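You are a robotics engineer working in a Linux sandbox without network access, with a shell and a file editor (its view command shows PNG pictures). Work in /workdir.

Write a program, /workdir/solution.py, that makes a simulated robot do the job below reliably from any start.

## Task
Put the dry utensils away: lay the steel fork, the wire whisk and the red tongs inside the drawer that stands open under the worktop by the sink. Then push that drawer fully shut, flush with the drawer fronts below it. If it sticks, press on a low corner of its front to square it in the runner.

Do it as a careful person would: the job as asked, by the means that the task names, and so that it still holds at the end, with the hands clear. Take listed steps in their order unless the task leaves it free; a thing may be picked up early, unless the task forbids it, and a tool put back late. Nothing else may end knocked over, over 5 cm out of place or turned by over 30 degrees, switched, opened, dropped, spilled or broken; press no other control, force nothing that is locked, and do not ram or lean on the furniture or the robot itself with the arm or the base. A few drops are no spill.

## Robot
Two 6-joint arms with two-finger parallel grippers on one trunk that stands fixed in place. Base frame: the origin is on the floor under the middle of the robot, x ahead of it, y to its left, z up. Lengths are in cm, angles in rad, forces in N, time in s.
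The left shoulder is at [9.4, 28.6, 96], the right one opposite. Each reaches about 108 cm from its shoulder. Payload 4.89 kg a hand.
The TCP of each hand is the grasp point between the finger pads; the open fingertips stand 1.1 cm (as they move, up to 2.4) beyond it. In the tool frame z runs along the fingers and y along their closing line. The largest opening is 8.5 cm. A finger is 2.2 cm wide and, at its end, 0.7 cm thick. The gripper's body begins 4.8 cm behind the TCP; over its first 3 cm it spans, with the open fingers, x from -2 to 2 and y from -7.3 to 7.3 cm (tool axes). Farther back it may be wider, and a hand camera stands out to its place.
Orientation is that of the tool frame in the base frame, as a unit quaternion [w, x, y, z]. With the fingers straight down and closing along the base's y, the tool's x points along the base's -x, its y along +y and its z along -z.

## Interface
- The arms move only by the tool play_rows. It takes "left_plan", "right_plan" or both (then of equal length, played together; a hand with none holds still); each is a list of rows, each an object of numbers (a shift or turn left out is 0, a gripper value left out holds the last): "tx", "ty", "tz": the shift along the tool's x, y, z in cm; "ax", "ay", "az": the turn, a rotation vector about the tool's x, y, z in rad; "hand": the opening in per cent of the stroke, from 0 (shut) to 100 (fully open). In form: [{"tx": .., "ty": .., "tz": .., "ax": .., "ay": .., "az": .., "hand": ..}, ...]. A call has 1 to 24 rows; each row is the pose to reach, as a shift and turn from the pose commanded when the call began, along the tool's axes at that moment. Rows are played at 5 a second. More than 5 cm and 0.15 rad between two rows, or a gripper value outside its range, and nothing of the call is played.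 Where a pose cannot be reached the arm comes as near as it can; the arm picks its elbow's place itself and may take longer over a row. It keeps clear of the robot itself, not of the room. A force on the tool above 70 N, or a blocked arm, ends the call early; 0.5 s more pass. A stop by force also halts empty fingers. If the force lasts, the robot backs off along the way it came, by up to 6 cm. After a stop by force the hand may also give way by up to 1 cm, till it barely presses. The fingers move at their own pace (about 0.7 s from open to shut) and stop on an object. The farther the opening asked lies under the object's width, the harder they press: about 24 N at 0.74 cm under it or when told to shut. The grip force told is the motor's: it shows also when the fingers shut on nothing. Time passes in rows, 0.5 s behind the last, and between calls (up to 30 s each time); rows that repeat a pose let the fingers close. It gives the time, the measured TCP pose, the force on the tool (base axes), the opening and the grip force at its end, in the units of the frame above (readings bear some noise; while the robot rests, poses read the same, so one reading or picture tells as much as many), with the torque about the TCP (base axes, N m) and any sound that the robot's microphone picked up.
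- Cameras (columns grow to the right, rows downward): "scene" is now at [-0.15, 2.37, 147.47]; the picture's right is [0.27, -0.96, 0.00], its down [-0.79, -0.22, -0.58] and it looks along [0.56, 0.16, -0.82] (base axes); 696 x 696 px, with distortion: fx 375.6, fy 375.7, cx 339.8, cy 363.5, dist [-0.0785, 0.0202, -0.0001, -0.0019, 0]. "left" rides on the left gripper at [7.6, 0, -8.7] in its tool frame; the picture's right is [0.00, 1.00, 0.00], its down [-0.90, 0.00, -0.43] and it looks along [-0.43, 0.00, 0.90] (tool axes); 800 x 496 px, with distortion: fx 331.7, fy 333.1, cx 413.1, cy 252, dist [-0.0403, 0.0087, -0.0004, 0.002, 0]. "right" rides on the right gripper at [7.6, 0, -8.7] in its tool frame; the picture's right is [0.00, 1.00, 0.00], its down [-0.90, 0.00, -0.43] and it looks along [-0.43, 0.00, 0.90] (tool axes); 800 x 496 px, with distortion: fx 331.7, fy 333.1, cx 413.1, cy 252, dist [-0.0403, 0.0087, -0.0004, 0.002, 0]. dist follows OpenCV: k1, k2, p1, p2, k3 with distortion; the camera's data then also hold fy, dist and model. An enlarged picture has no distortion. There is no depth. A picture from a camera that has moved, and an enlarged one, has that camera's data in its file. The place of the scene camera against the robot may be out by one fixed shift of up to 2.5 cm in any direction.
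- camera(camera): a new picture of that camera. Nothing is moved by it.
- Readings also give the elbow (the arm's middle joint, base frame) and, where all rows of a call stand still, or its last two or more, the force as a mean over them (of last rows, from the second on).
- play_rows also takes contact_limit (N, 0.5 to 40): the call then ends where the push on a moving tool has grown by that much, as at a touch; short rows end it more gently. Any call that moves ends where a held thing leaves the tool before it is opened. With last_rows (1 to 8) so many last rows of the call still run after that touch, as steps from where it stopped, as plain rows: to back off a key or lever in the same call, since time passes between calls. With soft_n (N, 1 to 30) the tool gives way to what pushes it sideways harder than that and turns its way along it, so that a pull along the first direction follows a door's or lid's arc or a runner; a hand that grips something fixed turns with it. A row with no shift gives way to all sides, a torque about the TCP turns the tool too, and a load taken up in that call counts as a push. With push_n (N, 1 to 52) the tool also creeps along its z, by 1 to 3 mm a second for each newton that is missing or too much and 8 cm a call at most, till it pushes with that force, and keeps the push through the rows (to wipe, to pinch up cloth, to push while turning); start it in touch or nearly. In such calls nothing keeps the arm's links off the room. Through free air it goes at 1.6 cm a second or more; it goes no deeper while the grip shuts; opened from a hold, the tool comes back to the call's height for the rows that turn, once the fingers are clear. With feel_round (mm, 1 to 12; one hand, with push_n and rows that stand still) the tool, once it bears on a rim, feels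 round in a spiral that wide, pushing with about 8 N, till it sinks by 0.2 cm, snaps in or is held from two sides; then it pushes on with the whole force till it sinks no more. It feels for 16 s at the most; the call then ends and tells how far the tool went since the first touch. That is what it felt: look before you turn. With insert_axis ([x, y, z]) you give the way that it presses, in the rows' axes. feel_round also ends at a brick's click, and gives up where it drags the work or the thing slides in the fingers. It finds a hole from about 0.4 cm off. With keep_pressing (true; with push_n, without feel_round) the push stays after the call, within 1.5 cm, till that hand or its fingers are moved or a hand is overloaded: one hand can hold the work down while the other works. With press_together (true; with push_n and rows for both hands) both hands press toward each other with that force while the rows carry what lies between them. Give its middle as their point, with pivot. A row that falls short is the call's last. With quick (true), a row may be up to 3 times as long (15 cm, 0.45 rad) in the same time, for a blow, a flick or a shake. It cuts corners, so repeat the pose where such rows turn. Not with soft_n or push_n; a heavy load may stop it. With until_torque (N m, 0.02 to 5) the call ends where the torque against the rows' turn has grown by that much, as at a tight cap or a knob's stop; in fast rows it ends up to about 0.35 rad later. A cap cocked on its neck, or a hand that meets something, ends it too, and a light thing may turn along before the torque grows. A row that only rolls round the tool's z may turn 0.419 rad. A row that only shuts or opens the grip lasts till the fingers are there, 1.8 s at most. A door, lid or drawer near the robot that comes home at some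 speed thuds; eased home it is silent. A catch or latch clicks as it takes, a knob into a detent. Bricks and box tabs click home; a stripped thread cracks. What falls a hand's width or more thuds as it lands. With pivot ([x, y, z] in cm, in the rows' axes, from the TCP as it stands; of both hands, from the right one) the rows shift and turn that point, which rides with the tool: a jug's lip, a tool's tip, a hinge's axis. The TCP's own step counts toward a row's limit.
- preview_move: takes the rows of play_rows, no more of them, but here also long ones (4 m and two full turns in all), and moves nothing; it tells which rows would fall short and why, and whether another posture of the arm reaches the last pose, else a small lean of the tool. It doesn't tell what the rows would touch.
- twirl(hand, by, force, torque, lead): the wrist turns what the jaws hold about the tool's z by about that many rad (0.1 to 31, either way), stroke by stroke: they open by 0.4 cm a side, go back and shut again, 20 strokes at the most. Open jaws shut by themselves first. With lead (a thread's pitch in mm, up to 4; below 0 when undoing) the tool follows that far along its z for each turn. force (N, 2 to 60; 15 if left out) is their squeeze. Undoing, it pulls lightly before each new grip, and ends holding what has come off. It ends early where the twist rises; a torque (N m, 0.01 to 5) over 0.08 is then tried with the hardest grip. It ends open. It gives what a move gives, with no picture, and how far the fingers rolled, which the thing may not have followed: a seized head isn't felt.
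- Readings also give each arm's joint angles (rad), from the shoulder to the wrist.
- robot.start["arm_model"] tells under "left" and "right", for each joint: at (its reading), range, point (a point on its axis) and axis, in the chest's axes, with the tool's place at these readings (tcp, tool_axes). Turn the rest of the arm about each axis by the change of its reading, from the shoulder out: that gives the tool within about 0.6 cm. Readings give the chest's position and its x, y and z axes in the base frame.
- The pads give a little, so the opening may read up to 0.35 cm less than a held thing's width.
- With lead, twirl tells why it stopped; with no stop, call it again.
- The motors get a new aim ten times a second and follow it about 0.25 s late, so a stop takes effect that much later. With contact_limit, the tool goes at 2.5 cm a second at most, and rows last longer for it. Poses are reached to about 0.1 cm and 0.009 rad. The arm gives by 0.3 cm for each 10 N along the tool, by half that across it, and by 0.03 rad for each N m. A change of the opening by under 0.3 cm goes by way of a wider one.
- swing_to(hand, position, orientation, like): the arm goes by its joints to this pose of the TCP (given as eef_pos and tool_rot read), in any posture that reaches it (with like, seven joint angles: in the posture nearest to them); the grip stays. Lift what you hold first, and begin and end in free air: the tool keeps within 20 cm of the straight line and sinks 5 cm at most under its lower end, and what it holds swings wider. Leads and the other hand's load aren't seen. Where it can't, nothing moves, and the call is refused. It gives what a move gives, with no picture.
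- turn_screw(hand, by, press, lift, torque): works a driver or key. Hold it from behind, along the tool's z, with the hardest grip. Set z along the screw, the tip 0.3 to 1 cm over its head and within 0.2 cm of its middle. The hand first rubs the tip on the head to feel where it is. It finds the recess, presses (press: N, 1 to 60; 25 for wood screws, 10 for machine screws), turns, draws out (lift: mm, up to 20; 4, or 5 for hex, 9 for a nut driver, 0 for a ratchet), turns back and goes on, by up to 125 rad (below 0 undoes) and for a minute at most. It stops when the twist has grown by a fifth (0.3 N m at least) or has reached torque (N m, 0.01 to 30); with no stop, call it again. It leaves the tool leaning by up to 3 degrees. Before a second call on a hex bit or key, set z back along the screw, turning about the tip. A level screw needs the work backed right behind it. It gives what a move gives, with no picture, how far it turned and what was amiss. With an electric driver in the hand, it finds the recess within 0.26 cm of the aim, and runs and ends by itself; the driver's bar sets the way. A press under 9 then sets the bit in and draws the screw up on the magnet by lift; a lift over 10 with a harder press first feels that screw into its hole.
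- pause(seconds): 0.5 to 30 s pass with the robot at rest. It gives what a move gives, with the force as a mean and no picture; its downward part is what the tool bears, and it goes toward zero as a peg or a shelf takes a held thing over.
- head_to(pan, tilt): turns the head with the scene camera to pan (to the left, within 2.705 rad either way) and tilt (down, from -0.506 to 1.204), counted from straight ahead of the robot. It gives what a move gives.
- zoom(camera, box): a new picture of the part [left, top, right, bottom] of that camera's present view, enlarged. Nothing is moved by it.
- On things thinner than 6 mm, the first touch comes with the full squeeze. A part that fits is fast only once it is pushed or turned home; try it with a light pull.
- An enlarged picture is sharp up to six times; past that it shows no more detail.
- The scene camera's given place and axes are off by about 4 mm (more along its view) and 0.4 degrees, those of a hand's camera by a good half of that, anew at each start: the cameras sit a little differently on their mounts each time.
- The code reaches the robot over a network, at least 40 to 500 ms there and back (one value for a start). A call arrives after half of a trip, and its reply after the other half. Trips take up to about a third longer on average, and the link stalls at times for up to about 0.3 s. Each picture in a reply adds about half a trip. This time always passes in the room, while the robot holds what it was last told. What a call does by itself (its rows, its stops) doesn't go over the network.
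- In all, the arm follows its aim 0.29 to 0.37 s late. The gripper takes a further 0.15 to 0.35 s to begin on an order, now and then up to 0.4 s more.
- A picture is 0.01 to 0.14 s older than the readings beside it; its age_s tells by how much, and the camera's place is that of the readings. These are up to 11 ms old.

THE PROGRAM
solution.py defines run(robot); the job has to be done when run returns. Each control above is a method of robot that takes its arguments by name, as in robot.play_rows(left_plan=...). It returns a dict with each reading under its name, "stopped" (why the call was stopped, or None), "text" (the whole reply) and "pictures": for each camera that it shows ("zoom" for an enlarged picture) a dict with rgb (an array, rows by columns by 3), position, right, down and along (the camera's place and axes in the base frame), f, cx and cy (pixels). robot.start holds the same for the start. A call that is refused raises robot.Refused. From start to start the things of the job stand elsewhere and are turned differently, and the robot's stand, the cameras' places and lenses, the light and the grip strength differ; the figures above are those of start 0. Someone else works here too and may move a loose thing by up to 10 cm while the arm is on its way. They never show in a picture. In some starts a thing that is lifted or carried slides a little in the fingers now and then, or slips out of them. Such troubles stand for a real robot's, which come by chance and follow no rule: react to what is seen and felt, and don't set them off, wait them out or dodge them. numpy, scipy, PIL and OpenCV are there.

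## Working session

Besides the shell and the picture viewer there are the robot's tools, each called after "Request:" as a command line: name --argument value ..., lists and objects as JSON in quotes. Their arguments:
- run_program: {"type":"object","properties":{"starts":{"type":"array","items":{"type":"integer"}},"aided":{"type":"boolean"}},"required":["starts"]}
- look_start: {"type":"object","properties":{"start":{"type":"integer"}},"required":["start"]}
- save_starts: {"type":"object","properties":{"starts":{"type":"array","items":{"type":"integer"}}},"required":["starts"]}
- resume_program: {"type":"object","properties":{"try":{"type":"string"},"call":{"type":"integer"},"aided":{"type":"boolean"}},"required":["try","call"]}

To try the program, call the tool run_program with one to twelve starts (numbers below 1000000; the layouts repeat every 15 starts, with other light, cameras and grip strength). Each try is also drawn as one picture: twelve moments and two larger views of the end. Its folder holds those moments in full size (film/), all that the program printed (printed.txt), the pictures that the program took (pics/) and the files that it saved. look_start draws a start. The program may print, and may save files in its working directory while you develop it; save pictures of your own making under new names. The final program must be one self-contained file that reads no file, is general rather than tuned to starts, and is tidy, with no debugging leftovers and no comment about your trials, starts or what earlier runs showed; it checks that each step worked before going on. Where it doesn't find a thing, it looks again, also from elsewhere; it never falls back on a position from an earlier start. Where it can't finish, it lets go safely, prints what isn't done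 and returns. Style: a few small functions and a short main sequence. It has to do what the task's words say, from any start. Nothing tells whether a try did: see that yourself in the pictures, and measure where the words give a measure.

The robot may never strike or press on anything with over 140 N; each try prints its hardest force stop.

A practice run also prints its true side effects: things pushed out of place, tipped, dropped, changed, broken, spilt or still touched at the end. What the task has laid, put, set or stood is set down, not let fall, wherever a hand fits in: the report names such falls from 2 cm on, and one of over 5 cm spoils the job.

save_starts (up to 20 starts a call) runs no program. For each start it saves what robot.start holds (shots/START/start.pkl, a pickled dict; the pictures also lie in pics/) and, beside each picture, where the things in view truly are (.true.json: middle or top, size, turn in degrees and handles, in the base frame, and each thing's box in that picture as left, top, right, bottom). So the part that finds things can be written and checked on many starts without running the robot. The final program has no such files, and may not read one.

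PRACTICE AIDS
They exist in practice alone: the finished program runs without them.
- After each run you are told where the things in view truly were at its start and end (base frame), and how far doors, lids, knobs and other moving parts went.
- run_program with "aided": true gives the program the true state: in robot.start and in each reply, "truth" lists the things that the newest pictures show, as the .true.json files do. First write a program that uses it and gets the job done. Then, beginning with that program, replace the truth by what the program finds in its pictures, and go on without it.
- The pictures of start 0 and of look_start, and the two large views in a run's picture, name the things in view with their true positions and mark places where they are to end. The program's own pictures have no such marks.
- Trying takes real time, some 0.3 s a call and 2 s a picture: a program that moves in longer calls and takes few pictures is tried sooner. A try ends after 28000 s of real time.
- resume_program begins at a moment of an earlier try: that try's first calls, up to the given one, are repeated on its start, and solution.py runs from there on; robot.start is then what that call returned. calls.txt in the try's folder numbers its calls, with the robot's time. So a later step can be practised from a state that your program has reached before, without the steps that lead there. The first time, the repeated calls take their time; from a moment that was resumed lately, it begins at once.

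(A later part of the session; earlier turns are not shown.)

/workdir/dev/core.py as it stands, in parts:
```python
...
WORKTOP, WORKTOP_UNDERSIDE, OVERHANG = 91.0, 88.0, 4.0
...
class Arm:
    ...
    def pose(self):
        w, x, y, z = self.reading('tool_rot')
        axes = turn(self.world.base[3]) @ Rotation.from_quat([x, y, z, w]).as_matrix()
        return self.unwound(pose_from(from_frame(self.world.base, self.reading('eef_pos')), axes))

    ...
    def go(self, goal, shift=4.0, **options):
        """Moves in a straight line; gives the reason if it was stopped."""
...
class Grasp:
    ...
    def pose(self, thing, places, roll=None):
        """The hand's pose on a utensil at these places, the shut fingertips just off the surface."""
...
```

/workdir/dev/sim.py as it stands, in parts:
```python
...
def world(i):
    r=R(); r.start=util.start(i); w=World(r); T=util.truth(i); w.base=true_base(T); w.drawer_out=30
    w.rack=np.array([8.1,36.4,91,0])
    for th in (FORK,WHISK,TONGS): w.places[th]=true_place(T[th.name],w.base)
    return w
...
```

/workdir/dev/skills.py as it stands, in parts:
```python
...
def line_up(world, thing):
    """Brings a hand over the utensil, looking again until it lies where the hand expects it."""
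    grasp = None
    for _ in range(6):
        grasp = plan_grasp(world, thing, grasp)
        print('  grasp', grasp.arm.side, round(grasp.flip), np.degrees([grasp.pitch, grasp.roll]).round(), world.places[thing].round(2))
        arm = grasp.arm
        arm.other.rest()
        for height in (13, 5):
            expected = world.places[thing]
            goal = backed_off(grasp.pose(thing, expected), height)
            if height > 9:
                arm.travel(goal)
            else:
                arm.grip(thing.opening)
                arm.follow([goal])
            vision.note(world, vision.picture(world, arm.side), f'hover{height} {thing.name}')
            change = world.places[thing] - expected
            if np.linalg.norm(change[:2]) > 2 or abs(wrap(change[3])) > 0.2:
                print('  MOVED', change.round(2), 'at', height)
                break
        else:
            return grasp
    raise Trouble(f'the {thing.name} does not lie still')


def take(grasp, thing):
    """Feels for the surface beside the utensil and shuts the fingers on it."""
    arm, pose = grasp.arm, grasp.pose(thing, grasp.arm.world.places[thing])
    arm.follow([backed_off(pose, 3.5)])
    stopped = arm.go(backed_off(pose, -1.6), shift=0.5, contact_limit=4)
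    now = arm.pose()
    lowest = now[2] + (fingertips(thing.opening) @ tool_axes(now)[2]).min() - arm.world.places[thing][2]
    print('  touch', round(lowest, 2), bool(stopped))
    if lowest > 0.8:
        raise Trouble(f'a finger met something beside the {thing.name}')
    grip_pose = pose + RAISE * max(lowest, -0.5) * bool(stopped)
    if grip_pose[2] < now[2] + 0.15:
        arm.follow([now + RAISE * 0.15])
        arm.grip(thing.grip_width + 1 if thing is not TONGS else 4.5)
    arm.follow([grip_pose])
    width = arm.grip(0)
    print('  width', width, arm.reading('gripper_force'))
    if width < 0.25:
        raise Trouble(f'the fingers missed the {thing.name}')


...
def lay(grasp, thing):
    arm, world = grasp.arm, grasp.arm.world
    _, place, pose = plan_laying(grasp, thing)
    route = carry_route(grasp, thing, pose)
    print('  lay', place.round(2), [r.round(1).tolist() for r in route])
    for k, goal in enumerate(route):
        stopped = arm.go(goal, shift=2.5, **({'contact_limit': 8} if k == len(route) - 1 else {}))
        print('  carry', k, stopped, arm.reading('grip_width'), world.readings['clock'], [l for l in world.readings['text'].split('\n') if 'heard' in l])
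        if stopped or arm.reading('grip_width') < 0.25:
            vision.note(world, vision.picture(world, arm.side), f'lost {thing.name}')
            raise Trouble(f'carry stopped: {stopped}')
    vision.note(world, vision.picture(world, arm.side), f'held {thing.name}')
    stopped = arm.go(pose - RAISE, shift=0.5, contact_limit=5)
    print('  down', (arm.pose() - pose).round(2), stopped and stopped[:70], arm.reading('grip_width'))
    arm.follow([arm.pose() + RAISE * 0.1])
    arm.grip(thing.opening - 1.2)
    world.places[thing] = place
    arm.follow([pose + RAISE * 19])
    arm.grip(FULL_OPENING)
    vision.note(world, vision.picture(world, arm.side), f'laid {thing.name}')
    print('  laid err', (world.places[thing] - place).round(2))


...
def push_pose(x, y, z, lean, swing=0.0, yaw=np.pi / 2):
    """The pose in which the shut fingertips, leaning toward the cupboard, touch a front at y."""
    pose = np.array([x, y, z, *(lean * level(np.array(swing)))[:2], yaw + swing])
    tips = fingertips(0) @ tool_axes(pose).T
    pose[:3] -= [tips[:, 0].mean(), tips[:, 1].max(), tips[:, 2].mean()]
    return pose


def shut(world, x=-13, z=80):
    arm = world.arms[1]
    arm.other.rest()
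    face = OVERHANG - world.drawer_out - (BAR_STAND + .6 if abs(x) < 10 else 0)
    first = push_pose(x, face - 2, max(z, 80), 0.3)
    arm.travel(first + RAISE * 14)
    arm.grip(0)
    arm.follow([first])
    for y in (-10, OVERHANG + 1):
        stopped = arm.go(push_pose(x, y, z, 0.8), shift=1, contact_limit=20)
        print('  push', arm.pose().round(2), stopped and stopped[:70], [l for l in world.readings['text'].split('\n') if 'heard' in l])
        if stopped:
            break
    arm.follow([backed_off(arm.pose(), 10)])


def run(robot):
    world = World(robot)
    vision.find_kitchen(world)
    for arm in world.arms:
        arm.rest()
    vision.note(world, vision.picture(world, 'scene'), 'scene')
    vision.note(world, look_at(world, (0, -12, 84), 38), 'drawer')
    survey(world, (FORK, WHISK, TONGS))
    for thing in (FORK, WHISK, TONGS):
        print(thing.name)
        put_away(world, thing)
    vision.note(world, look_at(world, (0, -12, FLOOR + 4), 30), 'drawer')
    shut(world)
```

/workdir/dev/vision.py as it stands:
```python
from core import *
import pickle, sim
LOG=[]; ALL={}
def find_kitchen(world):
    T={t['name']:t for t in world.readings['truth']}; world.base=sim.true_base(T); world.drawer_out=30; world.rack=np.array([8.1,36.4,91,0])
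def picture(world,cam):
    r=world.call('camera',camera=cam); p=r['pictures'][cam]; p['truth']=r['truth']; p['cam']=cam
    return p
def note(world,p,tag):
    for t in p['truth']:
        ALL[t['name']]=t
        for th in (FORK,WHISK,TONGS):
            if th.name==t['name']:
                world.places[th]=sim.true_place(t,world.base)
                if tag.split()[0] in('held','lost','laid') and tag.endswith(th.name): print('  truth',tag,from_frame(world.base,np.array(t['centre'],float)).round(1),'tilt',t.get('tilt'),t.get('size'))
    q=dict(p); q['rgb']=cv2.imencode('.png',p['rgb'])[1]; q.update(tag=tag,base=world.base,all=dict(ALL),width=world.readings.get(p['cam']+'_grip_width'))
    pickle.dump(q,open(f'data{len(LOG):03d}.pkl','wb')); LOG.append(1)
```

Request:
run_program --starts '[0,3]' --aided true

```text
start 0: the program ran to its end; ended at 169 s after 83 calls; force stops 1, the hardest at 70 N; side effects: none; picture: runs/006_start0/film.png
truly, at the start (base frame, cm): fork middle [55.6, 54.2, 92.1], turned 126.0 degrees; top sink drawer inside top [59.2, 18.4, 76.8], turned -45.0 degrees; whisk middle [64.2, 22.6, 93.7], turned 173.0 degrees; tongs middle [41.7, 39.7, 92.5], turned -33.0 degrees; top sink drawer middle [54.5, 13.7, 78.7], slid to 30.0 (shut 0.0, open 47.5); dish rack middle [89.8, 37.5, 97.3], turned -45.0 degrees; sponge middle [58.0, 69.3, 92.6]; dish brush middle [74.2, 67.2, 93.0], turned 25.0 degrees; washing-up liquid middle [69.3, 83.4, 102.2], turned -45.0 degrees; second sink drawer middle [75.7, 34.9, 64.1], slid to 0.0 (shut 0.0, open 47.5)
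truly, at the end (base frame, cm): fork middle [61.3, 40.5, 77.8], turned 0.0 degrees; whisk middle [78.2, 26.4, 79.4], turned 134.0 degrees; tongs middle [75.6, 23.5, 78.2], turned -45.0 degrees; top sink drawer middle [75.7, 34.9, 78.7], slid to -0.0 (shut 0.0, open 47.5); second sink drawer middle [75.7, 34.9, 64.1], slid to 0.0 (shut 0.0, open 47.5); sponge middle [58.0, 69.3, 92.6]
truly, parts that move: top sink drawer slides from 0 (shut) to 475 (open) mm: 300 at the start, -0 to 300 on the way, -0 at the end; second sink drawer slides from 0 (shut) to 475 (open) mm: 0 at the start, 0 to 0 on the way, 0 at the end; third sink drawer slides from 0 (shut) to 475 (open) mm: 0 at the start, 0 to 0 on the way, 0 at the end
fork
  grasp left 0 [0. 0.] [-27.86  24.08  91.     2.98]
  touch 0.03 True
  width 0.87 23.7
  lay [-14.   -12.    76.8    0.79] [[-26.5, 23.9, 101.6, 0.0, -0.0, 3.0], [-14.9, 6.0, 101.6, 0.0, -0.0, 1.4], [-14.9, -12.9, 101.6, 0.0, 0.0, 0.8], [-14.9, -12.9, 82.4, 0.0, 0.0, 0.8]]
  carry 0 None 0.87 37.7 []
  carry 1 None 0.87 42.7 []
  carry 2 None 0.87 45.2 []
  carry 3 None 0.87 53.6 []
  truth held fork [-13.9 -12.1  80.9] tilt 0 [19.5, 2.5, 2.2]
  down [-0.06  0.14 -0.03 -0.   -0.    0.  ] stopped in row 9 (left hand): the force on the tool changed by as much 0.87
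  truth laid fork [-14.1 -11.8  77.8] tilt 0 [19.5, 2.5, 2.2]
  laid err [-0.14  0.16  0.    0.  ]
whisk
  grasp left 3 [0. 0.] [ 0.57  7.82 91.   -2.48]
  touch 0.02 True
  width 2.01 24.0
  lay [  8.   -10.    76.8    3.14] [[3.8, 10.2, 98.6, 0.0, -0.0, 0.7], [12.0, 6.0, 98.6, 0.0, -0.0, 0.2], [12.0, -10.0, 98.6, 0.0, 0.0, -0.0], [12.0, -10.0, 82.4, 0.0, 0.0, -0.0]]
  carry 0 None 2.01 76.5 []
  carry 1 None 2.01 78.7 []
  carry 2 None 2.01 80.8 []
  carry 3 None 2.01 88.1 []
  truth held whisk [ 8.1 -9.9 82.6] tilt 1 [28.9, 5.6, 5.3]
  down [-0.07  0.08  0.    0.   -0.   -6.28] stopped in row 9 (left hand): the force on the tool changed by as much 2.01
  truth laid whisk [  7.7 -10.1  79.4] tilt 0 [28.9, 5.6, 5.3]
  laid err [-0.29 -0.07  0.   -0.02]
tongs
  grasp left 0 [0. 0.] [-27.12   2.53  91.     0.21]
  touch -0.02 True
  width 1.19 23.8
  lay [  8.  -15.   76.8   0. ] [[-28.1, 2.3, 98.6, -0.0, -0.0, 0.2], [7.0, 6.0, 98.6, -0.0, -0.0, 0.1], [7.0, -15.0, 98.6, 0.0, 0.0, -0.0], [7.0, -15.0, 82.4, 0.0, 0.0, -0.0]]
  carry 0 None 1.19 116.0 []
  carry 1 None 1.19 119.7 []
  carry 2 None 1.19 122.4 []
  carry 3 None 1.19 129.6 []
  truth held tongs [  7.9 -15.2  81.4] tilt 0 [26.9, 4.5, 3.0]
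  down [ 0.01 -0.   -0.03  0.    0.   -0.  ] stopped in row 9 (left hand): the force on the tool changed by as much 1.19
  truth laid tongs [  8.  -13.6  78.2] tilt 0 [26.9, 4.5, 3.0]
  laid err [-0.01 -0.11  0.    0.  ]
  push [-12.92 -12.53  81.63   0.8   -0.     1.57] None []
  push [-13.02   1.54  81.66   0.81   0.     1.58] stopped in row 16 (right hand): the force on the tool passed its limit ['heard: click']

start 3: the program ran to its end; ended at 192 s after 92 calls; force stops 0; side effects: none; picture: runs/006_start3/film.png
truly, at the start (base frame, cm): fork middle [86.5, -4.9, 92.1], turned 70.0 degrees; top sink drawer inside top [64.9, -28.9, 76.8], turned -90.0 degrees; whisk middle [72.7, -41.7, 93.7], turned -71.0 degrees; tongs middle [76.2, -1.0, 92.5], turned 90.0 degrees; top sink drawer middle [58.3, -28.9, 78.7], slid to 30.0 (shut 0.0, open 47.5)
truly, at the end (base frame, cm): fork middle [82.0, -15.1, 77.8], turned -45.0 degrees; tongs middle [80.0, -37.1, 78.2], turned -91.0 degrees; top sink drawer middle [88.3, -28.9, 78.7], slid to -0.0 (shut 0.0, open 47.5); second sink drawer middle [88.3, -28.9, 64.1], slid to 0.0 (shut 0.0, open 47.5)
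truly, parts that move: top sink drawer slides from 0 (shut) to 475 (open) mm: 300 at the start, -0 to 300 on the way, -0 at the end; second sink drawer slides from 0 (shut) to 475 (open) mm: 0 at the start, 0 to 0 on the way, 0 at the end; third sink drawer slides from 0 (shut) to 475 (open) mm: 0 at the start, 0 to 0 on the way, 0 at the end
fork
  grasp right 3 [-12.   0.] [-24.    22.9   91.     2.79]
  touch 0.02 True
  width 0.82 34.6
  lay [-14.   -12.    76.8    0.79] [[-22.3, 22.3, 98.8, 0.1, 0.2, -0.4], [-15.2, 6.0, 98.8, 0.1, 0.2, -0.4], [-15.2, -13.2, 98.8, 0.1, -0.1, 3.9], [-15.2, -13.2, 82.6, 0.1, -0.1, 3.9]]
  carry 0 None 0.82 29.3 []
  carry 1 None 0.82 31.7 []
  carry 2 None 0.82 45.5 []
  carry 3 None 0.82 52.8 []
  truth held fork [-14.  -11.9  80.8] tilt 0 [19.5, 2.5, 2.2]
  down [ 0.2   0.1   0.02 -0.    0.   -0.  ] stopped in row 8 (right hand): the force on the tool changed by as muc 0.82
  truth laid fork [-13.8 -11.9  77.8] tilt 0 [19.5, 2.5, 2.2]
  laid err [0.2 0.1 0.  0. ]
whisk
  grasp right 0 [0. 0.] [12.8   9.1  91.    0.33]
  touch 0.02 True
  width 2.0 34.3
  lay [  8.   -10.    76.8    3.14] [[8.9, 7.7, 98.6, 0.0, 0.0, 0.3], [12.0, 6.0, 98.6, 0.0, 0.0, 0.3], [12.0, -10.0, 98.6, 0.0, 0.0, 3.1], [12.0, -10.0, 82.4, 0.0, 0.0, 3.1]]
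  carry 0 None 2.0 80.5 []
  carry 1 None 2.0 81.7 []
  carry 2 None 2.0 90.8 []
  carry 3 None 2.0 98.0 []
  truth held whisk [  7.7 -10.4  82.2] tilt 0 [28.9, 5.6, 5.3]
  down [ 0.23  0.11  0.06  0.   -0.    0.  ] stopped in row 8 (right hand): the force on the tool changed by as muc 2.0
  truth laid whisk [  8.1 -10.   79.4] tilt 0 [28.9, 5.6, 5.3]
  laid err [ 0.1   0.    0.   -6.28]
tongs
  grasp right 3 [0. 0.] [-27.9   14.1   91.    -3.14]
  MOVED [-3.05 -6.7   0.    5.76] at 5
  grasp right 3 [0. 0.] [-30.95   7.4   91.     2.62]
  touch -0.01 True
  width 1.2 34.7
  lay [  8.  -15.   76.8   0. ] [[-30.0, 6.9, 98.6, 0.0, 0.0, -0.5], [7.0, 6.0, 98.6, 0.0, 0.0, 0.6], [7.0, -15.0, 98.6, 0.0, 0.0, 3.1], [7.0, -15.0, 82.4, 0.0, 0.0, 3.1]]
  carry 0 None 1.2 137.3 []
  carry 1 None 1.2 141.1 []
  carry 2 None 1.2 149.6 []
  carry 3 None 1.2 156.8 []
  truth held tongs [  8.  -15.3  81.3] tilt 0 [26.9, 4.5, 3.0]
  down [ 0.12 -0.06 -0.03 -0.   -0.   -0.  ] stopped in row 8 (right hand): the force on the tool changed by as muc 1.2
  truth laid tongs [  8.2 -13.7  78.2] tilt 0 [26.9, 4.5, 3.0]
  laid err [ 0.2 -0.2  0.   0. ]
  push [-12.99 -12.42  81.67   0.8   -0.01   1.57] None []
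  push [-12.99   1.53  81.78   0.8    0.     1.57] stopped in row 15 (right hand): the force on the tool changed by as mu ['heard: click']
```

View /workdir/runs/006_start0/film.png

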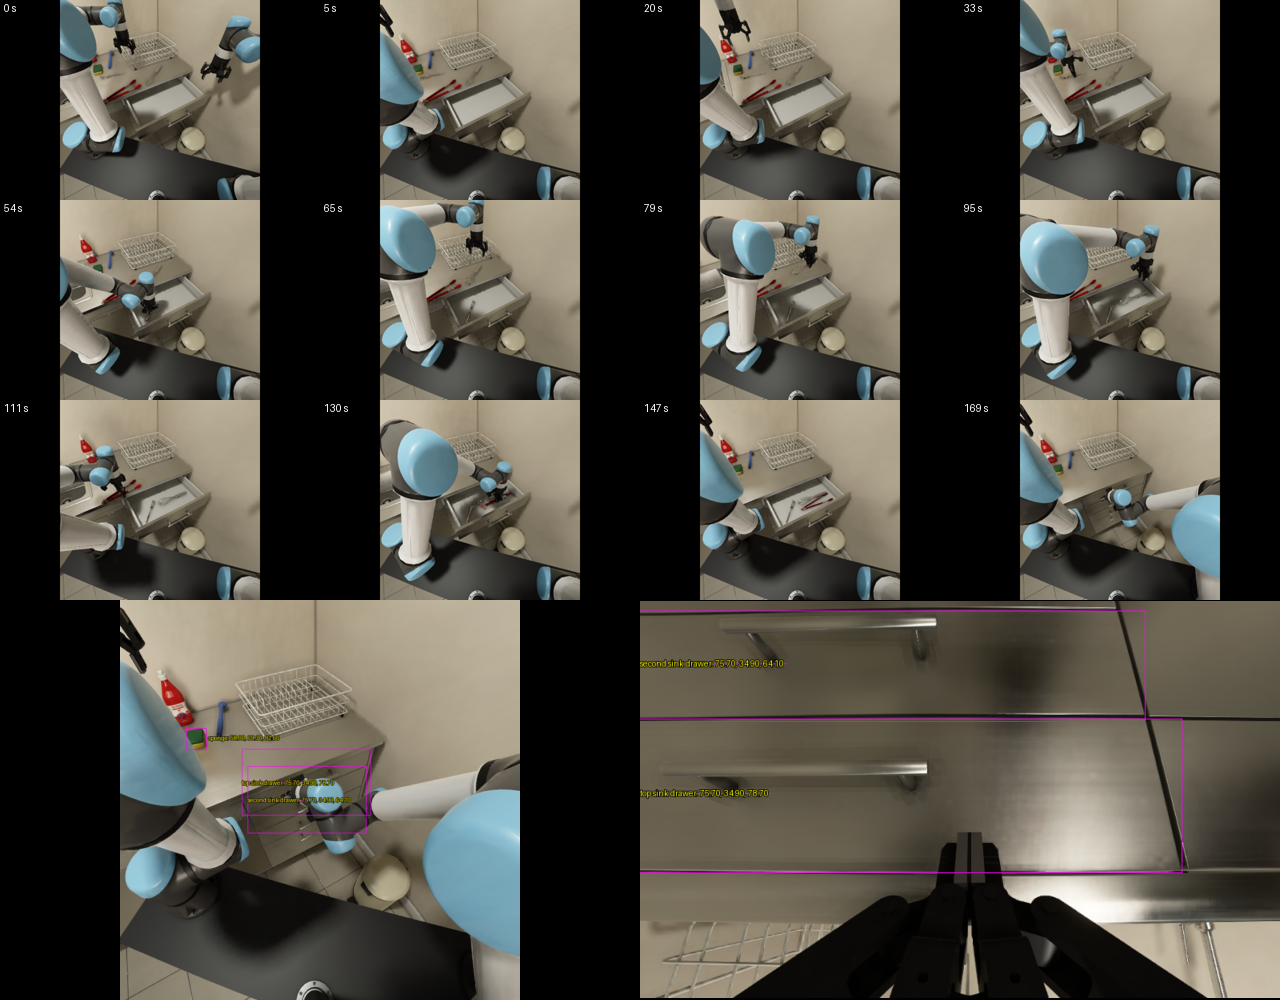

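```bash
tail -8 /workdir/runs/006_start0/calls.txt
```

```text
76 143.1 s camera
77 146.6 s play_rows
78 149.8 s play_rows
79 151.9 s play_rows
80 153.5 s play_rows
81 161.1 s play_rows
82 167.7 s play_rows
83 169.1 s play_rows
```

```bash
cd /workdir/dev; python3 - <<'E'
s=open('skills.py').read()
s=s.replace("    print('  lay', place.round(2), [r.round(1).tolist() for r in route])\n","")
s=s.replace("        print('  carry', k, stopped,","        if stopped or 'heard' in world.readings['text']: print('  carry', k, stopped,")
s=s.replace("    print('  touch', round(lowest, 2), bool(stopped))","    if abs(lowest) > .15: print('  touch', round(lowest, 2), bool(stopped))")
s=s.replace("    print('  down', (arm.pose() - pose).round(2),","    if abs(arm.pose()[2] - pose[2]) > .2: print('  down', (arm.pose() - pose).round(2),")
s=s.replace("    print('  laid err', (world.places[thing] - place).round(2))","    if np.abs(world.places[thing] - place)[:2].max() > .5: print('  laid err', (world.places[thing] - place).round(2))")
s=s.replace("for y in (-10, OVERHANG + 1):\n        stopped = arm.go(push_pose(x, y, z, 0.8), shift=1, contact_limit=20)\n        print","for y in (-10, OVERHANG - 1.5, OVERHANG + 1):\n        stopped = arm.go(push_pose(x, y, z, 0.8), shift=1 if y < 4 else .2, contact_limit=20)\n        if stopped: print")
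s=s.replace("        print(thing.name)\n","")
s=s.replace("print('  grasp', grasp","print(thing.name, grasp")
s=s.replace("    shut(world)\n","    x = [-13, -24, -19][int(world.readings['clock'] * 10) % 3]\n    shut(world, x)\n")
open('skills.py','w').write(s)
s=open('vision.py').read()
s=s.replace("in('held','lost','laid') and tag.endswith(th.name):","in('held','lost','laid') and tag.endswith(th.name) and (tag[:4]=='lost' or t.get('tilt',0)>2):")
open('vision.py','w').write(s)
E
```

```text
(no output)
```

Request:
run_program --starts '[1,2,4,5,6,7,8,9,10,11,12,14]' --aided true

```text
start 1: the program ran to its end; ended at 188 s after 89 calls; force stops 0; side effects: none; picture: runs/007_start1/film.png
truly, at the start (base frame, cm): fork middle [72.1, 32.1, 92.1], turned 130.0 degrees; top sink drawer inside top [80.4, -2.8, 76.8], turned -45.0 degrees; whisk middle [88.6, 0.8, 93.7], turned 138.0 degrees; tongs middle [59.0, 25.9, 92.5], turned 123.0 degrees; top sink drawer middle [75.7, -7.5, 78.7], slid to 30.0 (shut 0.0, open 47.5); sponge middle [79.2, 48.1, 92.6]
truly, at the end (base frame, cm): fork middle [82.4, 19.1, 77.8], turned 1.0 degrees; whisk middle [100.6, 6.1, 79.3], turned 136.0 degrees; tongs middle [96.6, 2.7, 78.2], turned -45.0 degrees; top sink drawer middle [97.0, 13.7, 78.7], slid to -0.0 (shut 0.0, open 47.5); tap spout middle [61.4, 81.2, 118.2], turned to 0.0 degrees (shut 0.0, open 60.0); second sink drawer middle [97.0, 13.7, 64.1], slid to 0.0 (shut 0.0, open 47.5)
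truly, parts that move: top sink drawer slides from 0 (shut) to 475 (open) mm: 300 at the start, -0 to 300 on the way, -0 at the end; second sink drawer slides from 0 (shut) to 475 (open) mm: 0 at the start, 0 to 0 on the way, 0 at the end; third sink drawer slides from 0 (shut) to 475 (open) mm: 0 at the start, 0 to 0 on the way, 0 at the end; tap spout turns from 0 (shut) to 60 (open) degrees: 0 at the start, 0 to 0 on the way, 0 at the end
fork left 0 [0. 0.] [-30.55  20.12  91.     3.05]
  width 0.85 19.5
  truth held fork [-14.  -11.8  80.6] tilt 7 [19.5, 2.5, 2.2]
whisk right 0 [  0. -25.] [ 3.25  9.66 91.   -3.09]
  width 2.1 19.9
  truth held whisk [ 8.1 -9.6 81.9] tilt 21 [28.9, 5.6, 5.3]
  down [-0.06  0.02  0.55  0.    0.   -0.  ] stopped in row 7 (right hand): the force on the tool changed by as muc 2.04
  truth laid whisk [ 8.  -9.1 79.3] tilt 36 [28.9, 5.6, 5.3]
  laid err [-0.01  0.92  0.   -6.27]
tongs left 0 [-12.   0.] [-35.11   7.94  91.     2.93]
  width 1.21 19.7
  truth held tongs [  7.6 -15.3  80.4] tilt 9 [26.9, 4.5, 3.0]
  down [-0.05 -0.02  0.78  0.01  0.   -0.  ] stopped in row 7 (left hand): the force on the tool changed by as much 1.21
  push [-18.94   1.57  81.73   0.8   -0.     1.57] stopped in row 12 (right hand): the force on the tool changed by as mu ['heard: click']

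start 2: the program ran to its end; ended at 439 s after 204 calls; force stops 0; side effects: none; picture: runs/007_start2/film.png
truly, at the start (base frame, cm): fork middle [77.4, 28.1, 92.1], turned -42.0 degrees; top sink drawer inside top [80.4, -2.8, 76.8], turned -45.0 degrees; whisk middle [94.5, -8.9, 93.7], turned -67.0 degrees; tongs middle [67.0, 28.6, 92.5], turned 129.0 degrees; top sink drawer middle [75.7, -7.5, 78.7], slid to 30.0 (shut 0.0, open 47.5); tap lever middle [71.1, 82.5, 98.2], turned to 0.0 degrees (shut 0.0, open 40.0); sponge middle [79.2, 48.1, 92.6]
truly, at the end (base frame, cm): tongs middle [66.8, 28.8, 92.5], turned 129.0 degrees; top sink drawer middle [96.9, 13.8, 78.7], slid to -0.0 (shut 0.0, open 47.5); tap spout middle [61.4, 81.2, 118.2], turned to 0.0 degrees (shut 0.0, open 60.0); second sink drawer middle [96.9, 13.8, 64.1], slid to 0.0 (shut 0.0, open 47.5)
truly, parts that move: top sink drawer slides from 0 (shut) to 475 (open) mm: 300 at the start, 0 to 300 on the way, -0 at the end; tap lever turns from 0 (shut) to 40 (open) degrees: 0 at the start, 0 to 0 on the way, 0 at the end; tap spout turns from 0 (shut) to 60 (open) degrees: 0 at the start, 0 to 0 on the way, 0 at the end; second sink drawer slides from 0 (shut) to 475 (open) mm: 0 at the start, 0 to 0 on the way, 0 at the end; third sink drawer slides from 0 (shut) to 475 (open) mm: 0 at the start, 0 to 0 on the way, 0 at the end
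fork left 0 [0. 0.] [-24.04  20.97  91.     0.05]
  width 0.84 45.2
  carry 0 stopped in row 7 (left hand): the held thing left the tool; the commanded pose is now the measured one 0.02 39.6 []
  truth lost fork [-26.4  20.6  92.1] tilt 0 [19.5, 2.5, 2.2]
TROUBLE fork carry stopped: stopped in row 7 (left hand): the held thing left the tool; the commanded pose is now the measured one
  now at [-26.38  20.62  91.     0.09]
fork left 0 [0. 0.] [-26.38  20.62  91.     0.09]
  width 0.83 45.2
whisk right 0 [ 0. 25.] [14.21  6.9  91.   -0.38]
  width 2.07 44.6
  truth held whisk [  7.9 -10.6  81.7] tilt 33 [28.9, 5.6, 5.3]
  down [-0.    0.01  0.56  0.    0.   -0.  ] stopped in row 8 (right hand): the force on the tool changed by as muc 1.98
  truth laid whisk [  7.9 -10.6  79.2] tilt 36 [28.9, 5.6, 5.3]
  laid err [-0.08 -0.57  0.   -0.05]
tongs left 0 [-12.   0.] [-31.59  15.46  91.     3.04]
  width 1.19 45.3
TROUBLE tongs no clear way to the drawer
  now at [-31.66  15.39  91.     3.04]
tongs left 0 [-12.   0.] [-31.66  15.39  91.     3.04]
  width 1.19 44.6
TROUBLE tongs no clear way to the drawer
  now at [-31.8   15.39  91.     3.04]
tongs left 0 [-12.   0.] [-31.8   15.39  91.     3.04]
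  width 1.2 44.3
TROUBLE tongs no clear way to the drawer
  now at [-31.8   15.39  91.     3.04]
tongs left 0 [-12.   0.] [-31.8   15.39  91.     3.04]
  width 1.23 43.8
TROUBLE tongs no clear way to the drawer
  now at [-31.88  15.46  91.     3.04]
  push [-18.97   1.52  81.76   0.8   -0.     1.57] stopped in row 12 (right hand): the force on the tool changed by as mu []

start 4: the program ran to its end; ended at 180 s after 92 calls; force stops 0; side effects: none; picture: runs/007_start4/film.png
truly, at the start (base frame, cm): fork middle [60.2, 53.7, 92.1], turned -53.0 degrees; top sink drawer inside top [59.2, 18.4, 76.8], turned -45.0 degrees; whisk middle [69.2, 17.3, 93.7], turned 119.0 degrees; tongs middle [47.6, 37.8, 92.5], turned 104.0 degrees; top sink drawer middle [54.5, 13.7, 78.7], slid to 30.0 (shut 0.0, open 47.5); sponge middle [58.0, 69.3, 92.6]
truly, at the end (base frame, cm): fork middle [61.2, 40.2, 77.8], turned 0.0 degrees; whisk middle [78.6, 26.4, 79.4], turned 133.0 degrees; tongs middle [75.5, 23.7, 78.2], turned -45.0 degrees; top sink drawer middle [75.7, 34.9, 78.7], slid to -0.0 (shut 0.0, open 47.5); sponge middle [58.0, 69.3, 92.6]
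truly, parts that move: top sink drawer slides from 0 (shut) to 475 (open) mm: 300 at the start, 0 to 300 on the way, -0 at the end; second sink drawer slides from 0 (shut) to 475 (open) mm: 0 at the start, 0 to 0 on the way, 0 at the end
fork left 0 [0. 0.] [-24.25  26.98  91.    -0.14]
  MOVED [-4.67 -3.25  0.   -0.07] at 5
fork left 0 [0. 0.] [-28.92  23.73  91.    -0.21]
  MOVED [-1.7  -1.13  0.   -0.02] at 13
fork left 0 [0. 0.] [-30.62  22.6   91.    -0.23]
  width 0.84 28.3
whisk left 0 [0. 0.] [ 7.85  7.61 91.    2.86]
  width 1.99 28.0
tongs left 0 [0. 0.] [-21.15   8.11  91.     2.6 ]
  width 1.2 26.6
  push [-23.99   1.57  81.58   0.8   -0.     1.57] stopped in row 12 (right hand): the force on the tool changed by as mu []

start 5: the program ran to its end; ended at 310 s after 185 calls; force stops 0; side effects: none; picture: runs/007_start5/film.png
truly, at the start (base frame, cm): fork middle [81.9, 1.3, 92.1], turned 85.0 degrees; top sink drawer inside top [59.9, -23.9, 76.8], turned -90.0 degrees; whisk middle [63.6, -30.4, 93.7], turned -101.0 degrees; tongs middle [69.0, 10.9, 92.7], turned 82.0 degrees; top sink drawer middle [53.3, -23.9, 78.7], slid to 30.0 (shut 0.0, open 47.5)
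truly, at the end (base frame, cm): tongs middle [69.1, 11.2, 92.7], turned 83.0 degrees; top sink drawer middle [83.3, -23.9, 78.7], slid to -0.0 (shut 0.0, open 47.5); second sink drawer middle [83.3, -23.9, 64.1], slid to 0.0 (shut 0.0, open 47.5)
truly, parts that move: top sink drawer slides from 0 (shut) to 475 (open) mm: 300 at the start, 0 to 300 on the way, -0 at the end; second sink drawer slides from 0 (shut) to 475 (open) mm: 0 at the start, 0 to 0 on the way, 0 at the end
fork right 3 [-12.   0.] [-25.2   23.3   91.     3.05]
  width 0.03 17.3
TROUBLE fork the fingers missed the fork
  now at [-31.6  27.6  91.    3. ]
fork right 3 [-25.   0.] [-31.6  27.6  91.    3. ]
  width 0.85 21.2
  truth held fork [-14.1 -10.7  80.5] tilt 4 [19.5, 2.5, 2.2]
whisk right 0 [0. 0.] [ 6.5   5.   91.   -0.19]
  width 2.02 22.2
  truth held whisk [  7.9 -10.   82.1] tilt 7 [28.9, 5.6, 5.3]
tongs left 0 [12.  0.] [-34.59  11.89  91.     3.  ]
  width 1.25 21.8
TROUBLE tongs no clear way to the drawer
  now at [-34.72  11.79  91.     3.02]
tongs left 0 [12.  0.] [-34.72  11.79  91.     3.02]
  width 1.23 21.2
TROUBLE tongs no clear way to the drawer
  now at [-34.82  11.79  91.     3.02]
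tongs left 0 [12.  0.] [-34.82  11.79  91.     3.02]
  width 1.21 22.2
TROUBLE tongs no clear way to the drawer
  now at [-34.82  11.89  91.     3.02]
tongs left 0 [12.  0.] [-34.82  11.89  91.     3.02]
  width 1.24 21.8
TROUBLE tongs no clear way to the drawer
  now at [-34.92  11.99  91.     3.02]
  push [-19.05   1.53  81.65   0.8   -0.     1.56] stopped in row 12 (right hand): the force on the tool changed by as mu []

start 6: the program ran to its end; ended at 287 s after 165 calls; force stops 0; side effects: none; picture: runs/007_start6/film.png
truly, at the start (base frame, cm): fork middle [88.8, 2.2, 92.1], turned 98.0 degrees; top sink drawer inside top [69.9, -23.9, 76.8], turned -90.0 degrees; whisk middle [73.5, -31.6, 93.7], turned -75.0 degrees; tongs middle [74.8, 11.7, 92.7], turned -114.0 degrees; top sink drawer middle [63.3, -23.9, 78.7], slid to 30.0 (shut 0.0, open 47.5)
truly, at the end (base frame, cm): fork middle [86.9, -9.9, 77.8], turned -45.0 degrees; whisk middle [89.1, -31.8, 79.4], turned -91.0 degrees; tongs middle [73.5, 11.5, 92.6], turned -114.0 degrees; top sink drawer middle [93.3, -23.9, 78.7], slid to -0.0 (shut 0.0, open 47.5); second sink drawer middle [93.3, -23.9, 64.1], slid to 0.0 (shut 0.0, open 47.5)
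truly, parts that move: top sink drawer slides from 0 (shut) to 475 (open) mm: 300 at the start, 0 to 300 on the way, -0 at the end; second sink drawer slides from 0 (shut) to 475 (open) mm: 0 at the start, 0 to 0 on the way, 0 at the end
fork left 0 [25.  0.] [-26.1  20.2  91.   -3. ]
  width 0.76 39.7
whisk right 0 [0. 0.] [ 7.7   4.9  91.    0.26]
  width 2.0 39.8
tongs left 0 [0. 0.] [-36.21   4.83  91.    -0.42]
  width 1.21 35.7
TROUBLE tongs no clear way to the drawer
  now at [-36.21   4.53  91.    -0.42]
tongs left 0 [0. 0.] [-36.21   4.53  91.    -0.42]
  width 1.2 39.5
TROUBLE tongs no clear way to the drawer
  now at [-36.11   4.13  91.    -0.42]
tongs left 0 [0. 0.] [-36.11   4.13  91.    -0.42]
  width 1.19 36.2
TROUBLE tongs no clear way to the drawer
  now at [-36.01   3.83  91.    -0.42]
tongs left 0 [0. 0.] [-36.01   3.83  91.    -0.42]
  width 1.19 39.0
TROUBLE tongs no clear way to the drawer
  now at [-36.01   3.53  91.    -0.42]
  push [-18.97   1.53  81.72   0.79  -0.01   1.56] stopped in row 12 (right hand): the force on the tool changed by as mu []

start 7: the program ran to its end; ended at 353 s after 175 calls; force stops 0; side effects: none; picture: runs/007_start7/film.png
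truly, at the start (base frame, cm): fork middle [67.2, -6.4, 92.1], turned 8.0 degrees; top sink drawer inside top [49.9, -23.9, 76.8], turned -90.0 degrees; whisk middle [55.5, -32.1, 93.7], turned -102.0 degrees; tongs middle [58.5, 12.2, 92.7], turned -93.0 degrees; top sink drawer middle [43.3, -23.9, 78.7], slid to 30.0 (shut 0.0, open 47.5); sponge middle [85.0, 13.0, 92.6]
truly, at the end (base frame, cm): tongs middle [57.9, 11.8, 92.7], turned -93.0 degrees; top sink drawer middle [73.3, -23.9, 78.7], slid to -0.0 (shut 0.0, open 47.5); second sink drawer middle [73.3, -23.9, 64.1], slid to 0.0 (shut 0.0, open 47.5)
truly, parts that move: top sink drawer slides from 0 (shut) to 475 (open) mm: 300 at the start, 0 to 300 on the way, -0 at the end; second sink drawer slides from 0 (shut) to 475 (open) mm: 0 at the start, 0 to 0 on the way, 0 at the end; third sink drawer slides from 0 (shut) to 475 (open) mm: 0 at the start, 0 to 0 on the way, 0 at the end
fork left 3 [-12.   0.] [-17.5   18.6   91.     1.71]
  width 0.85 38.8
whisk right 0 [0. 0.] [ 8.2   6.9  91.   -0.21]
  width 2.01 38.7
tongs left 0 [12.  0.] [-36.18   8.4   91.    -0.05]
  width 1.22 39.2
TROUBLE tongs no clear way to the drawer
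  now at [-36.08   8.3   91.    -0.05]
tongs left 0 [12.  0.] [-36.08   8.3   91.    -0.05]
  width 1.24 38.3
TROUBLE tongs no clear way to the drawer
  now at [-35.98   8.2   91.    -0.05]
tongs left 0 [12.  0.] [-35.98   8.2   91.    -0.05]
  width 1.22 37.1
TROUBLE tongs no clear way to the drawer
  now at [-35.88   8.    91.    -0.05]
tongs left 0 [12.  0.] [-35.88   8.    91.    -0.05]
  width 1.26 39.2
TROUBLE tongs no clear way to the drawer
  now at [-35.78   7.8   91.    -0.05]
  push [-19.01   1.53  81.66   0.8   -0.     1.56] stopped in row 12 (right hand): the force on the tool changed by as mu []

start 8: the program ran to its end; ended at 374 s after 172 calls; force stops 0; side effects: none; picture: runs/007_start8/film.png
truly, at the start (base frame, cm): fork middle [82.0, 3.0, 92.1], turned -90.0 degrees; top sink drawer inside top [59.9, -23.9, 76.8], turned -90.0 degrees; whisk middle [73.1, -35.4, 93.7], turned -94.0 degrees; tongs middle [73.7, 4.4, 92.5], turned 94.0 degrees; top sink drawer middle [53.2, -23.9, 78.7], slid to 30.0 (shut 0.0, open 47.5)
truly, at the end (base frame, cm): fork middle [76.4, -10.5, 77.8], turned 45.0 degrees; tongs middle [73.7, 4.7, 92.5], turned 95.0 degrees; top sink drawer middle [83.2, -23.9, 78.7], slid to -0.0 (shut 0.0, open 47.5); second sink drawer middle [83.2, -23.9, 64.1], slid to 0.0 (shut 0.0, open 47.5)
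truly, parts that move: top sink drawer slides from 0 (shut) to 475 (open) mm: 300 at the start, 0 to 300 on the way, -0 at the end; tap lever turns from 0 (shut) to 40 (open) degrees: 0 at the start, 0 to 0 on the way, 0 at the end; tap spout turns from 0 (shut) to 60 (open) degrees: 0 at the start, 0 to 0 on the way, 0 at the end; second sink drawer slides from 0 (shut) to 475 (open) mm: 0 at the start, 0 to 0 on the way, 0 at the end
fork left 3 [-12.   0.] [-26.9  23.4  91.    0. ]
  MOVED [-5.5   3.9   0.    0.05] at 5
fork left 3 [-12.   0.] [-32.4   27.3   91.     0.05]
  width 0.84 38.4
  truth held fork [-13.7 -12.3  80.4] tilt 7 [19.5, 2.5, 2.2]
  laid err [ 0.6 -0.6  0.   0. ]
whisk right 0 [ 0. 16.] [11.5  14.5  91.   -0.07]
  width 2.06 39.1
  truth held whisk [ 7.9 -9.8 82. ] tilt 18 [28.9, 5.6, 5.3]
  down [ 0.12  0.09  0.44  0.   -0.   -0.  ] stopped in row 7 (right hand): the force on the tool changed by as muc 2.06
  truth laid whisk [ 8.1 -8.9 79.2] tilt 36 [28.9, 5.6, 5.3]
  laid err [ 0.1   1.1   0.   -0.03]
tongs left 0 [12.  0.] [-28.4   16.6   91.    -3.07]
  width 1.25 38.5
TROUBLE tongs no clear way to the drawer
  now at [-28.5   16.6   91.    -3.07]
tongs left 0 [12.  0.] [-28.5   16.6   91.    -3.07]
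  width 1.21 38.7
TROUBLE tongs no clear way to the drawer
  now at [-28.6   16.6   91.    -3.07]
tongs left 0 [12.  0.] [-28.6   16.6   91.    -3.07]
  width 1.23 36.9
TROUBLE tongs no clear way to the drawer
  now at [-28.6   16.6   91.    -3.07]
tongs left 0 [12.  0.] [-28.6   16.6   91.    -3.07]
  width 1.25 36.7
TROUBLE tongs no clear way to the drawer
  now at [-28.73  16.59  91.    -3.05]
  push [-13.02   1.52  81.66   0.8    0.     1.57] stopped in row 12 (right hand): the force on the tool changed by as mu []

start 9: the program ran to its end; ended at 419 s after 175 calls; force stops 0; side effects: none; picture: runs/007_start9/film.png
truly, at the start (base frame, cm): fork middle [71.1, 35.1, 92.1], turned 128.0 degrees; top sink drawer inside top [80.4, -2.8, 76.8], turned -45.0 degrees; whisk middle [87.1, -5.8, 93.7], turned -55.0 degrees; tongs middle [65.8, 23.8, 92.5], turned 159.0 degrees; top sink drawer middle [75.7, -7.5, 78.7], slid to 30.0 (shut 0.0, open 47.5)
truly, at the end (base frame, cm): tongs middle [65.5, 24.0, 92.5], turned 159.0 degrees; top sink drawer middle [97.0, 13.7, 78.7], slid to -0.0 (shut 0.0, open 47.5); tap spout middle [61.4, 81.2, 118.2], turned to 0.0 degrees (shut 0.0, open 60.0); second sink drawer middle [97.0, 13.7, 64.1], slid to 0.0 (shut 0.0, open 47.5)
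truly, parts that move: top sink drawer slides from 0 (shut) to 475 (open) mm: 300 at the start, -0 to 300 on the way, -0 at the end; tap spout turns from 0 (shut) to 60 (open) degrees: 0 at the start, 0 to 0 on the way, 0 at the end; second sink drawer slides from 0 (shut) to 475 (open) mm: 0 at the start, 0 to 0 on the way, 0 at the end; third sink drawer slides from 0 (shut) to 475 (open) mm: 0 at the start, 0 to 0 on the way, 0 at the end
fork left 0 [0. 0.] [-33.38  21.54  91.     3.02]
  width 0.83 38.5
whisk right 0 [ 0. 16.] [ 6.86  3.93 91.   -0.17]
  width 2.06 39.0
  truth held whisk [  7.8 -10.2  82. ] tilt 18 [28.9, 5.6, 5.3]
  down [ 0.07  0.05  0.44  0.    0.   -0.  ] stopped in row 8 (right hand): the force on the tool changed by as muc 2.06
  truth laid whisk [  8.  -11.1  79.2] tilt 36 [28.9, 5.6, 5.3]
  laid err [-0.01 -1.06  0.   -0.03]
tongs left 0 [-12.   0.] [-29.74  11.17  91.    -2.72]
  width 1.19 38.8
TROUBLE tongs no clear way to the drawer
  now at [-29.88  11.17  91.    -2.72]
tongs left 0 [-12.   0.] [-29.88  11.17  91.    -2.72]
  width 1.22 36.7
TROUBLE tongs no clear way to the drawer
  now at [-29.96  11.1   91.    -2.72]
tongs left 0 [-12.   0.] [-29.96  11.1   91.    -2.72]
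  width 1.2 38.5
TROUBLE tongs no clear way to the drawer
  now at [-29.96  11.1   91.    -2.72]
tongs left 0 [-12.   0.] [-29.96  11.1   91.    -2.72]
  width 1.18 38.5
TROUBLE tongs no clear way to the drawer
  now at [-30.1   11.1   91.    -2.72]
  push [-12.99   1.56  81.69   0.8    0.     1.57] stopped in row 13 (right hand): the force on the tool changed by as mu ['heard: click']

start 10: the program ran to its end; ended at 227 s after 119 calls; force stops 0; side effects: none; picture: runs/007_start10/film.png
truly, at the start (base frame, cm): fork middle [76.4, 29.8, 92.1], turned 135.0 degrees; top sink drawer inside top [80.4, -2.8, 76.8], turned -45.0 degrees; whisk middle [84.4, -3.5, 93.7], turned 139.0 degrees; tongs middle [75.9, 23.1, 92.5], turned -44.0 degrees; top sink drawer middle [75.7, -7.5, 78.7], slid to 30.0 (shut 0.0, open 47.5); sponge middle [79.2, 48.1, 92.6]; dish brush middle [95.4, 46.0, 93.0], turned 25.0 degrees; dish rack middle [111.0, 16.3, 97.3], turned -45.0 degrees
truly, at the end (base frame, cm): tongs middle [97.0, 2.2, 78.2], turned -45.0 degrees; top sink drawer middle [96.9, 13.8, 78.7], slid to -0.0 (shut 0.0, open 47.5); tap spout middle [61.4, 81.2, 118.2], turned to 0.0 degrees (shut 0.0, open 60.0); sponge middle [79.2, 48.1, 92.6]
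truly, parts that move: top sink drawer slides from 0 (shut) to 475 (open) mm: 300 at the start, 0 to 300 on the way, -0 at the end; second sink drawer slides from 0 (shut) to 475 (open) mm: 0 at the start, 0 to 0 on the way, 0 at the end; tap spout turns from 0 (shut) to 60 (open) degrees: 0 at the start, 0 to 0 on the way, 0 at the end
fork left 0 [0. 0.] [-25.95  21.47  91.    -3.14]
  width 0.83 20.3
whisk right 0 [  0. -16.] [ 3.25  3.58 91.   -3.07]
  MOVED [-7.    1.34  0.    0.  ] at 5
whisk right 0 [  0. -16.] [-3.75  4.92 91.   -3.07]
  MOVED [-2.4   0.42  0.    0.  ] at 13
whisk right 0 [ 0. -8.] [-6.15  5.34 91.   -3.07]
  width 2.02 20.0
  truth held whisk [ 8.  -9.9 81.9] tilt 8 [28.9, 5.6, 5.3]
  down [ 0.08 -0.02  0.4   0.   -0.    0.  ] stopped in row 8 (right hand): the force on the tool changed by as muc 1.94
tongs left 0 [-12.   0.] [-21.54  14.87  91.     0.02]
  width 1.19 19.3
  carry 1 stopped in row 9 (left hand): the held thing left the tool; the commanded pose is now the measured one 0.0 134.9 []
  truth lost tongs [-17.7  13.5  92.5] tilt 0 [26.9, 4.5, 3.0]
TROUBLE tongs carry stopped: stopped in row 9 (left hand): the held thing left the tool; the commanded pose is now the measured one
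  now at [-17.72  12.05  91.     0.02]
tongs right 0 [ 0. 16.] [-17.72  12.05  91.     0.02]
  width 1.26 18.8
  push [-24.04   1.5   81.77   0.8   -0.     1.57] stopped in row 12 (right hand): the force on the tool changed by as mu []

start 11: the program ran to its end; ended at 177 s after 85 calls; force stops 0; side effects: none; picture: runs/007_start11/film.png
truly, at the start (base frame, cm): fork middle [51.9, 48.1, 92.1], turned -56.0 degrees; top sink drawer inside top [59.2, 11.3, 76.8], turned -45.0 degrees; whisk middle [68.9, 12.7, 93.7], turned -66.0 degrees; tongs middle [46.4, 31.6, 92.3], turned -13.0 degrees; top sink drawer middle [54.5, 6.6, 78.7], slid to 30.0 (shut 0.0, open 47.5); sponge middle [58.0, 62.2, 92.6]; dish brush middle [74.2, 60.1, 93.0], turned 25.0 degrees; dish rack middle [89.8, 30.4, 97.3], turned -45.0 degrees
truly, at the end (base frame, cm): fork middle [61.3, 33.3, 77.8], turned 0.0 degrees; whisk middle [78.0, 18.9, 79.4], turned 135.0 degrees; tongs middle [74.6, 17.5, 78.2], turned -45.0 degrees; top sink drawer middle [75.7, 27.9, 78.7], slid to -0.0 (shut 0.0, open 47.5); tap spout middle [40.2, 95.3, 118.2], turned to 0.0 degrees (shut 0.0, open 60.0); second sink drawer middle [75.7, 27.9, 64.1], slid to 0.0 (shut 0.0, open 47.5); sponge middle [58.0, 62.2, 92.6]
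truly, parts that move: top sink drawer slides from 0 (shut) to 475 (open) mm: 300 at the start, 0 to 300 on the way, -0 at the end; second sink drawer slides from 0 (shut) to 475 (open) mm: 0 at the start, 0 to 0 on the way, 0 at the end; third sink drawer slides from 0 (shut) to 475 (open) mm: 0 at the start, 0 to 0 on the way, 0 at the end; tap spout turns from 0 (shut) to 60 (open) degrees: 0 at the start, 0 to 0 on the way, 0 at the end
fork left 0 [0. 0.] [-31.11  22.1   91.    -0.19]
  width 0.87 41.7
  truth held fork [-14.1 -12.   80.7] tilt 4 [19.5, 2.5, 2.2]
whisk left 0 [0. 0.] [ 5.94  9.09 91.   -0.37]
  width 2.0 41.8
  truth held whisk [ 8.  -9.8 82.1] tilt 8 [28.9, 5.6, 5.3]
  down [ 0.02 -0.    0.23  0.    0.01 -0.  ] stopped in row 9 (left hand): the force on the tool changed by as much 1.98
tongs left 0 [0. 0.] [-22.54   5.27  91.     0.56]
  width 1.25 42.2
  truth held tongs [  6.3 -15.3  79.6] tilt 6 [26.9, 4.5, 3.0]
  down [ 0.04 -0.01  1.69  0.01 -0.    0.  ] stopped in row 5 (left hand): the force on the tool changed by as much 1.2
  laid err [-1.42  0.03  0.    0.  ]
  push [-13.04   1.51  81.73   0.8   -0.     1.57] stopped in row 12 (right hand): the force on the tool changed by as mu []

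start 12: the program ran to its end; ended at 301 s after 165 calls; force stops 0; side effects: none; picture: runs/007_start12/film.png
truly, at the start (base frame, cm): fork middle [76.5, 2.4, 92.1], turned 56.0 degrees; top sink drawer inside top [54.9, -28.9, 76.8], turned -90.0 degrees; whisk middle [65.2, -33.8, 93.7], turned -72.0 degrees; tongs middle [60.8, 5.8, 92.5], turned -92.0 degrees; top sink drawer middle [48.3, -28.9, 78.7], slid to 30.0 (shut 0.0, open 47.5)
truly, at the end (base frame, cm): fork middle [71.8, -14.8, 77.8], turned -44.0 degrees; whisk middle [73.8, -36.8, 79.4], turned 90.0 degrees; tongs middle [60.5, 5.5, 92.5], turned -92.0 degrees; top sink drawer middle [78.3, -28.9, 78.7], slid to -0.0 (shut 0.0, open 47.5); sponge middle [90.0, 8.0, 92.6]
truly, parts that move: top sink drawer slides from 0 (shut) to 475 (open) mm: 300 at the start, 0 to 300 on the way, -0 at the end; second sink drawer slides from 0 (shut) to 475 (open) mm: 0 at the start, 0 to 0 on the way, 0 at the end
fork left 0 [0. 0.] [-31.3   22.9   91.     2.55]
  width 0.83 29.5
  truth held fork [-14.  -11.9  80.7] tilt 4 [19.5, 2.5, 2.2]
whisk right 0 [0. 0.] [ 4.9  11.6  91.    0.31]
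  width 2.01 29.8
tongs left 0 [0. 0.] [-34.75   5.7   91.    -0.03]
  width 1.19 30.0
TROUBLE tongs no clear way to the drawer
  now at [-34.65   5.7   91.    -0.03]
tongs left 0 [0. 0.] [-34.65   5.7   91.    -0.03]
  width 1.2 29.6
TROUBLE tongs no clear way to the drawer
  now at [-34.55   5.6   91.    -0.03]
tongs left 0 [0. 0.] [-34.55   5.6   91.    -0.03]
  width 1.21 30.2
TROUBLE tongs no clear way to the drawer
  now at [-34.45   5.5   91.    -0.03]
tongs left 0 [0. 0.] [-34.45   5.5   91.    -0.03]
  width 1.18 30.3
TROUBLE tongs no clear way to the drawer
  now at [-34.45   5.4   91.    -0.03]
  push [-24.01   1.53  81.67   0.8   -0.     1.56] stopped in row 12 (right hand): the force on the tool changed by as mu []

start 14: the program ran to its end; ended at 217 s after 92 calls; force stops 0; side effects: none; picture: runs/007_start14/film.png
truly, at the start (base frame, cm): fork middle [82.8, 22.1, 92.1], turned -52.0 degrees; top sink drawer inside top [87.5, -9.9, 76.8], turned -45.0 degrees; whisk middle [100.5, -10.7, 93.7], turned -48.0 degrees; tongs middle [73.8, 10.5, 92.5], turned -49.0 degrees; top sink drawer middle [82.8, -14.6, 78.7], slid to 30.0 (shut 0.0, open 47.5)
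truly, at the end (base frame, cm): fork middle [89.5, 12.0, 77.8], turned 0.0 degrees; tongs middle [102.1, -4.3, 78.2], turned -45.0 degrees; top sink drawer middle [104.0, 6.6, 78.7], slid to -0.0 (shut 0.0, open 47.5); tap spout middle [68.5, 74.1, 118.2], turned to 0.0 degrees (shut 0.0, open 60.0); second sink drawer middle [104.0, 6.6, 64.1], slid to 0.0 (shut 0.0, open 47.5)
truly, parts that move: top sink drawer slides from 0 (shut) to 475 (open) mm: 300 at the start, -0 to 300 on the way, -0 at the end; tap spout turns from 0 (shut) to 60 (open) degrees: 0 at the start, 0 to 0 on the way, 0 at the end; second sink drawer slides from 0 (shut) to 475 (open) mm: 0 at the start, 0 to 0 on the way, 0 at the end; third sink drawer slides from 0 (shut) to 475 (open) mm: 0 at the start, 0 to 0 on the way, 0 at the end
fork left 0 [0. 0.] [-25.95  20.62  91.    -0.12]
  width 0.85 27.9
whisk right 3 [-12.  25.] [ 9.76  9.94 91.   -0.05]
  width 2.03 27.8
  truth held whisk [  8.  -10.5  81.6] tilt 28 [28.9, 5.6, 5.3]
  down [-0.03 -0.09  0.64  0.    0.   -6.29] stopped in row 7 (right hand): the force on the tool changed by as muc 2.03
  truth laid whisk [  7.9 -10.8  79.2] tilt 36 [28.9, 5.6, 5.3]
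  laid err [-0.08 -0.85  0.   -0.05]
tongs right 0 [12.  8.] [-24.22   4.55  91.    -0.07]
  MOVED [ 6.8   4.11  0.   -0.38] at 5
tongs right 0 [12.  8.] [-17.42   8.66  91.    -0.45]
  width 1.25 27.8
  push [-18.99   1.57  81.57   0.79  -0.     1.57] stopped in row 13 (right hand): the force on the tool changed by as mu ['heard: click']
```

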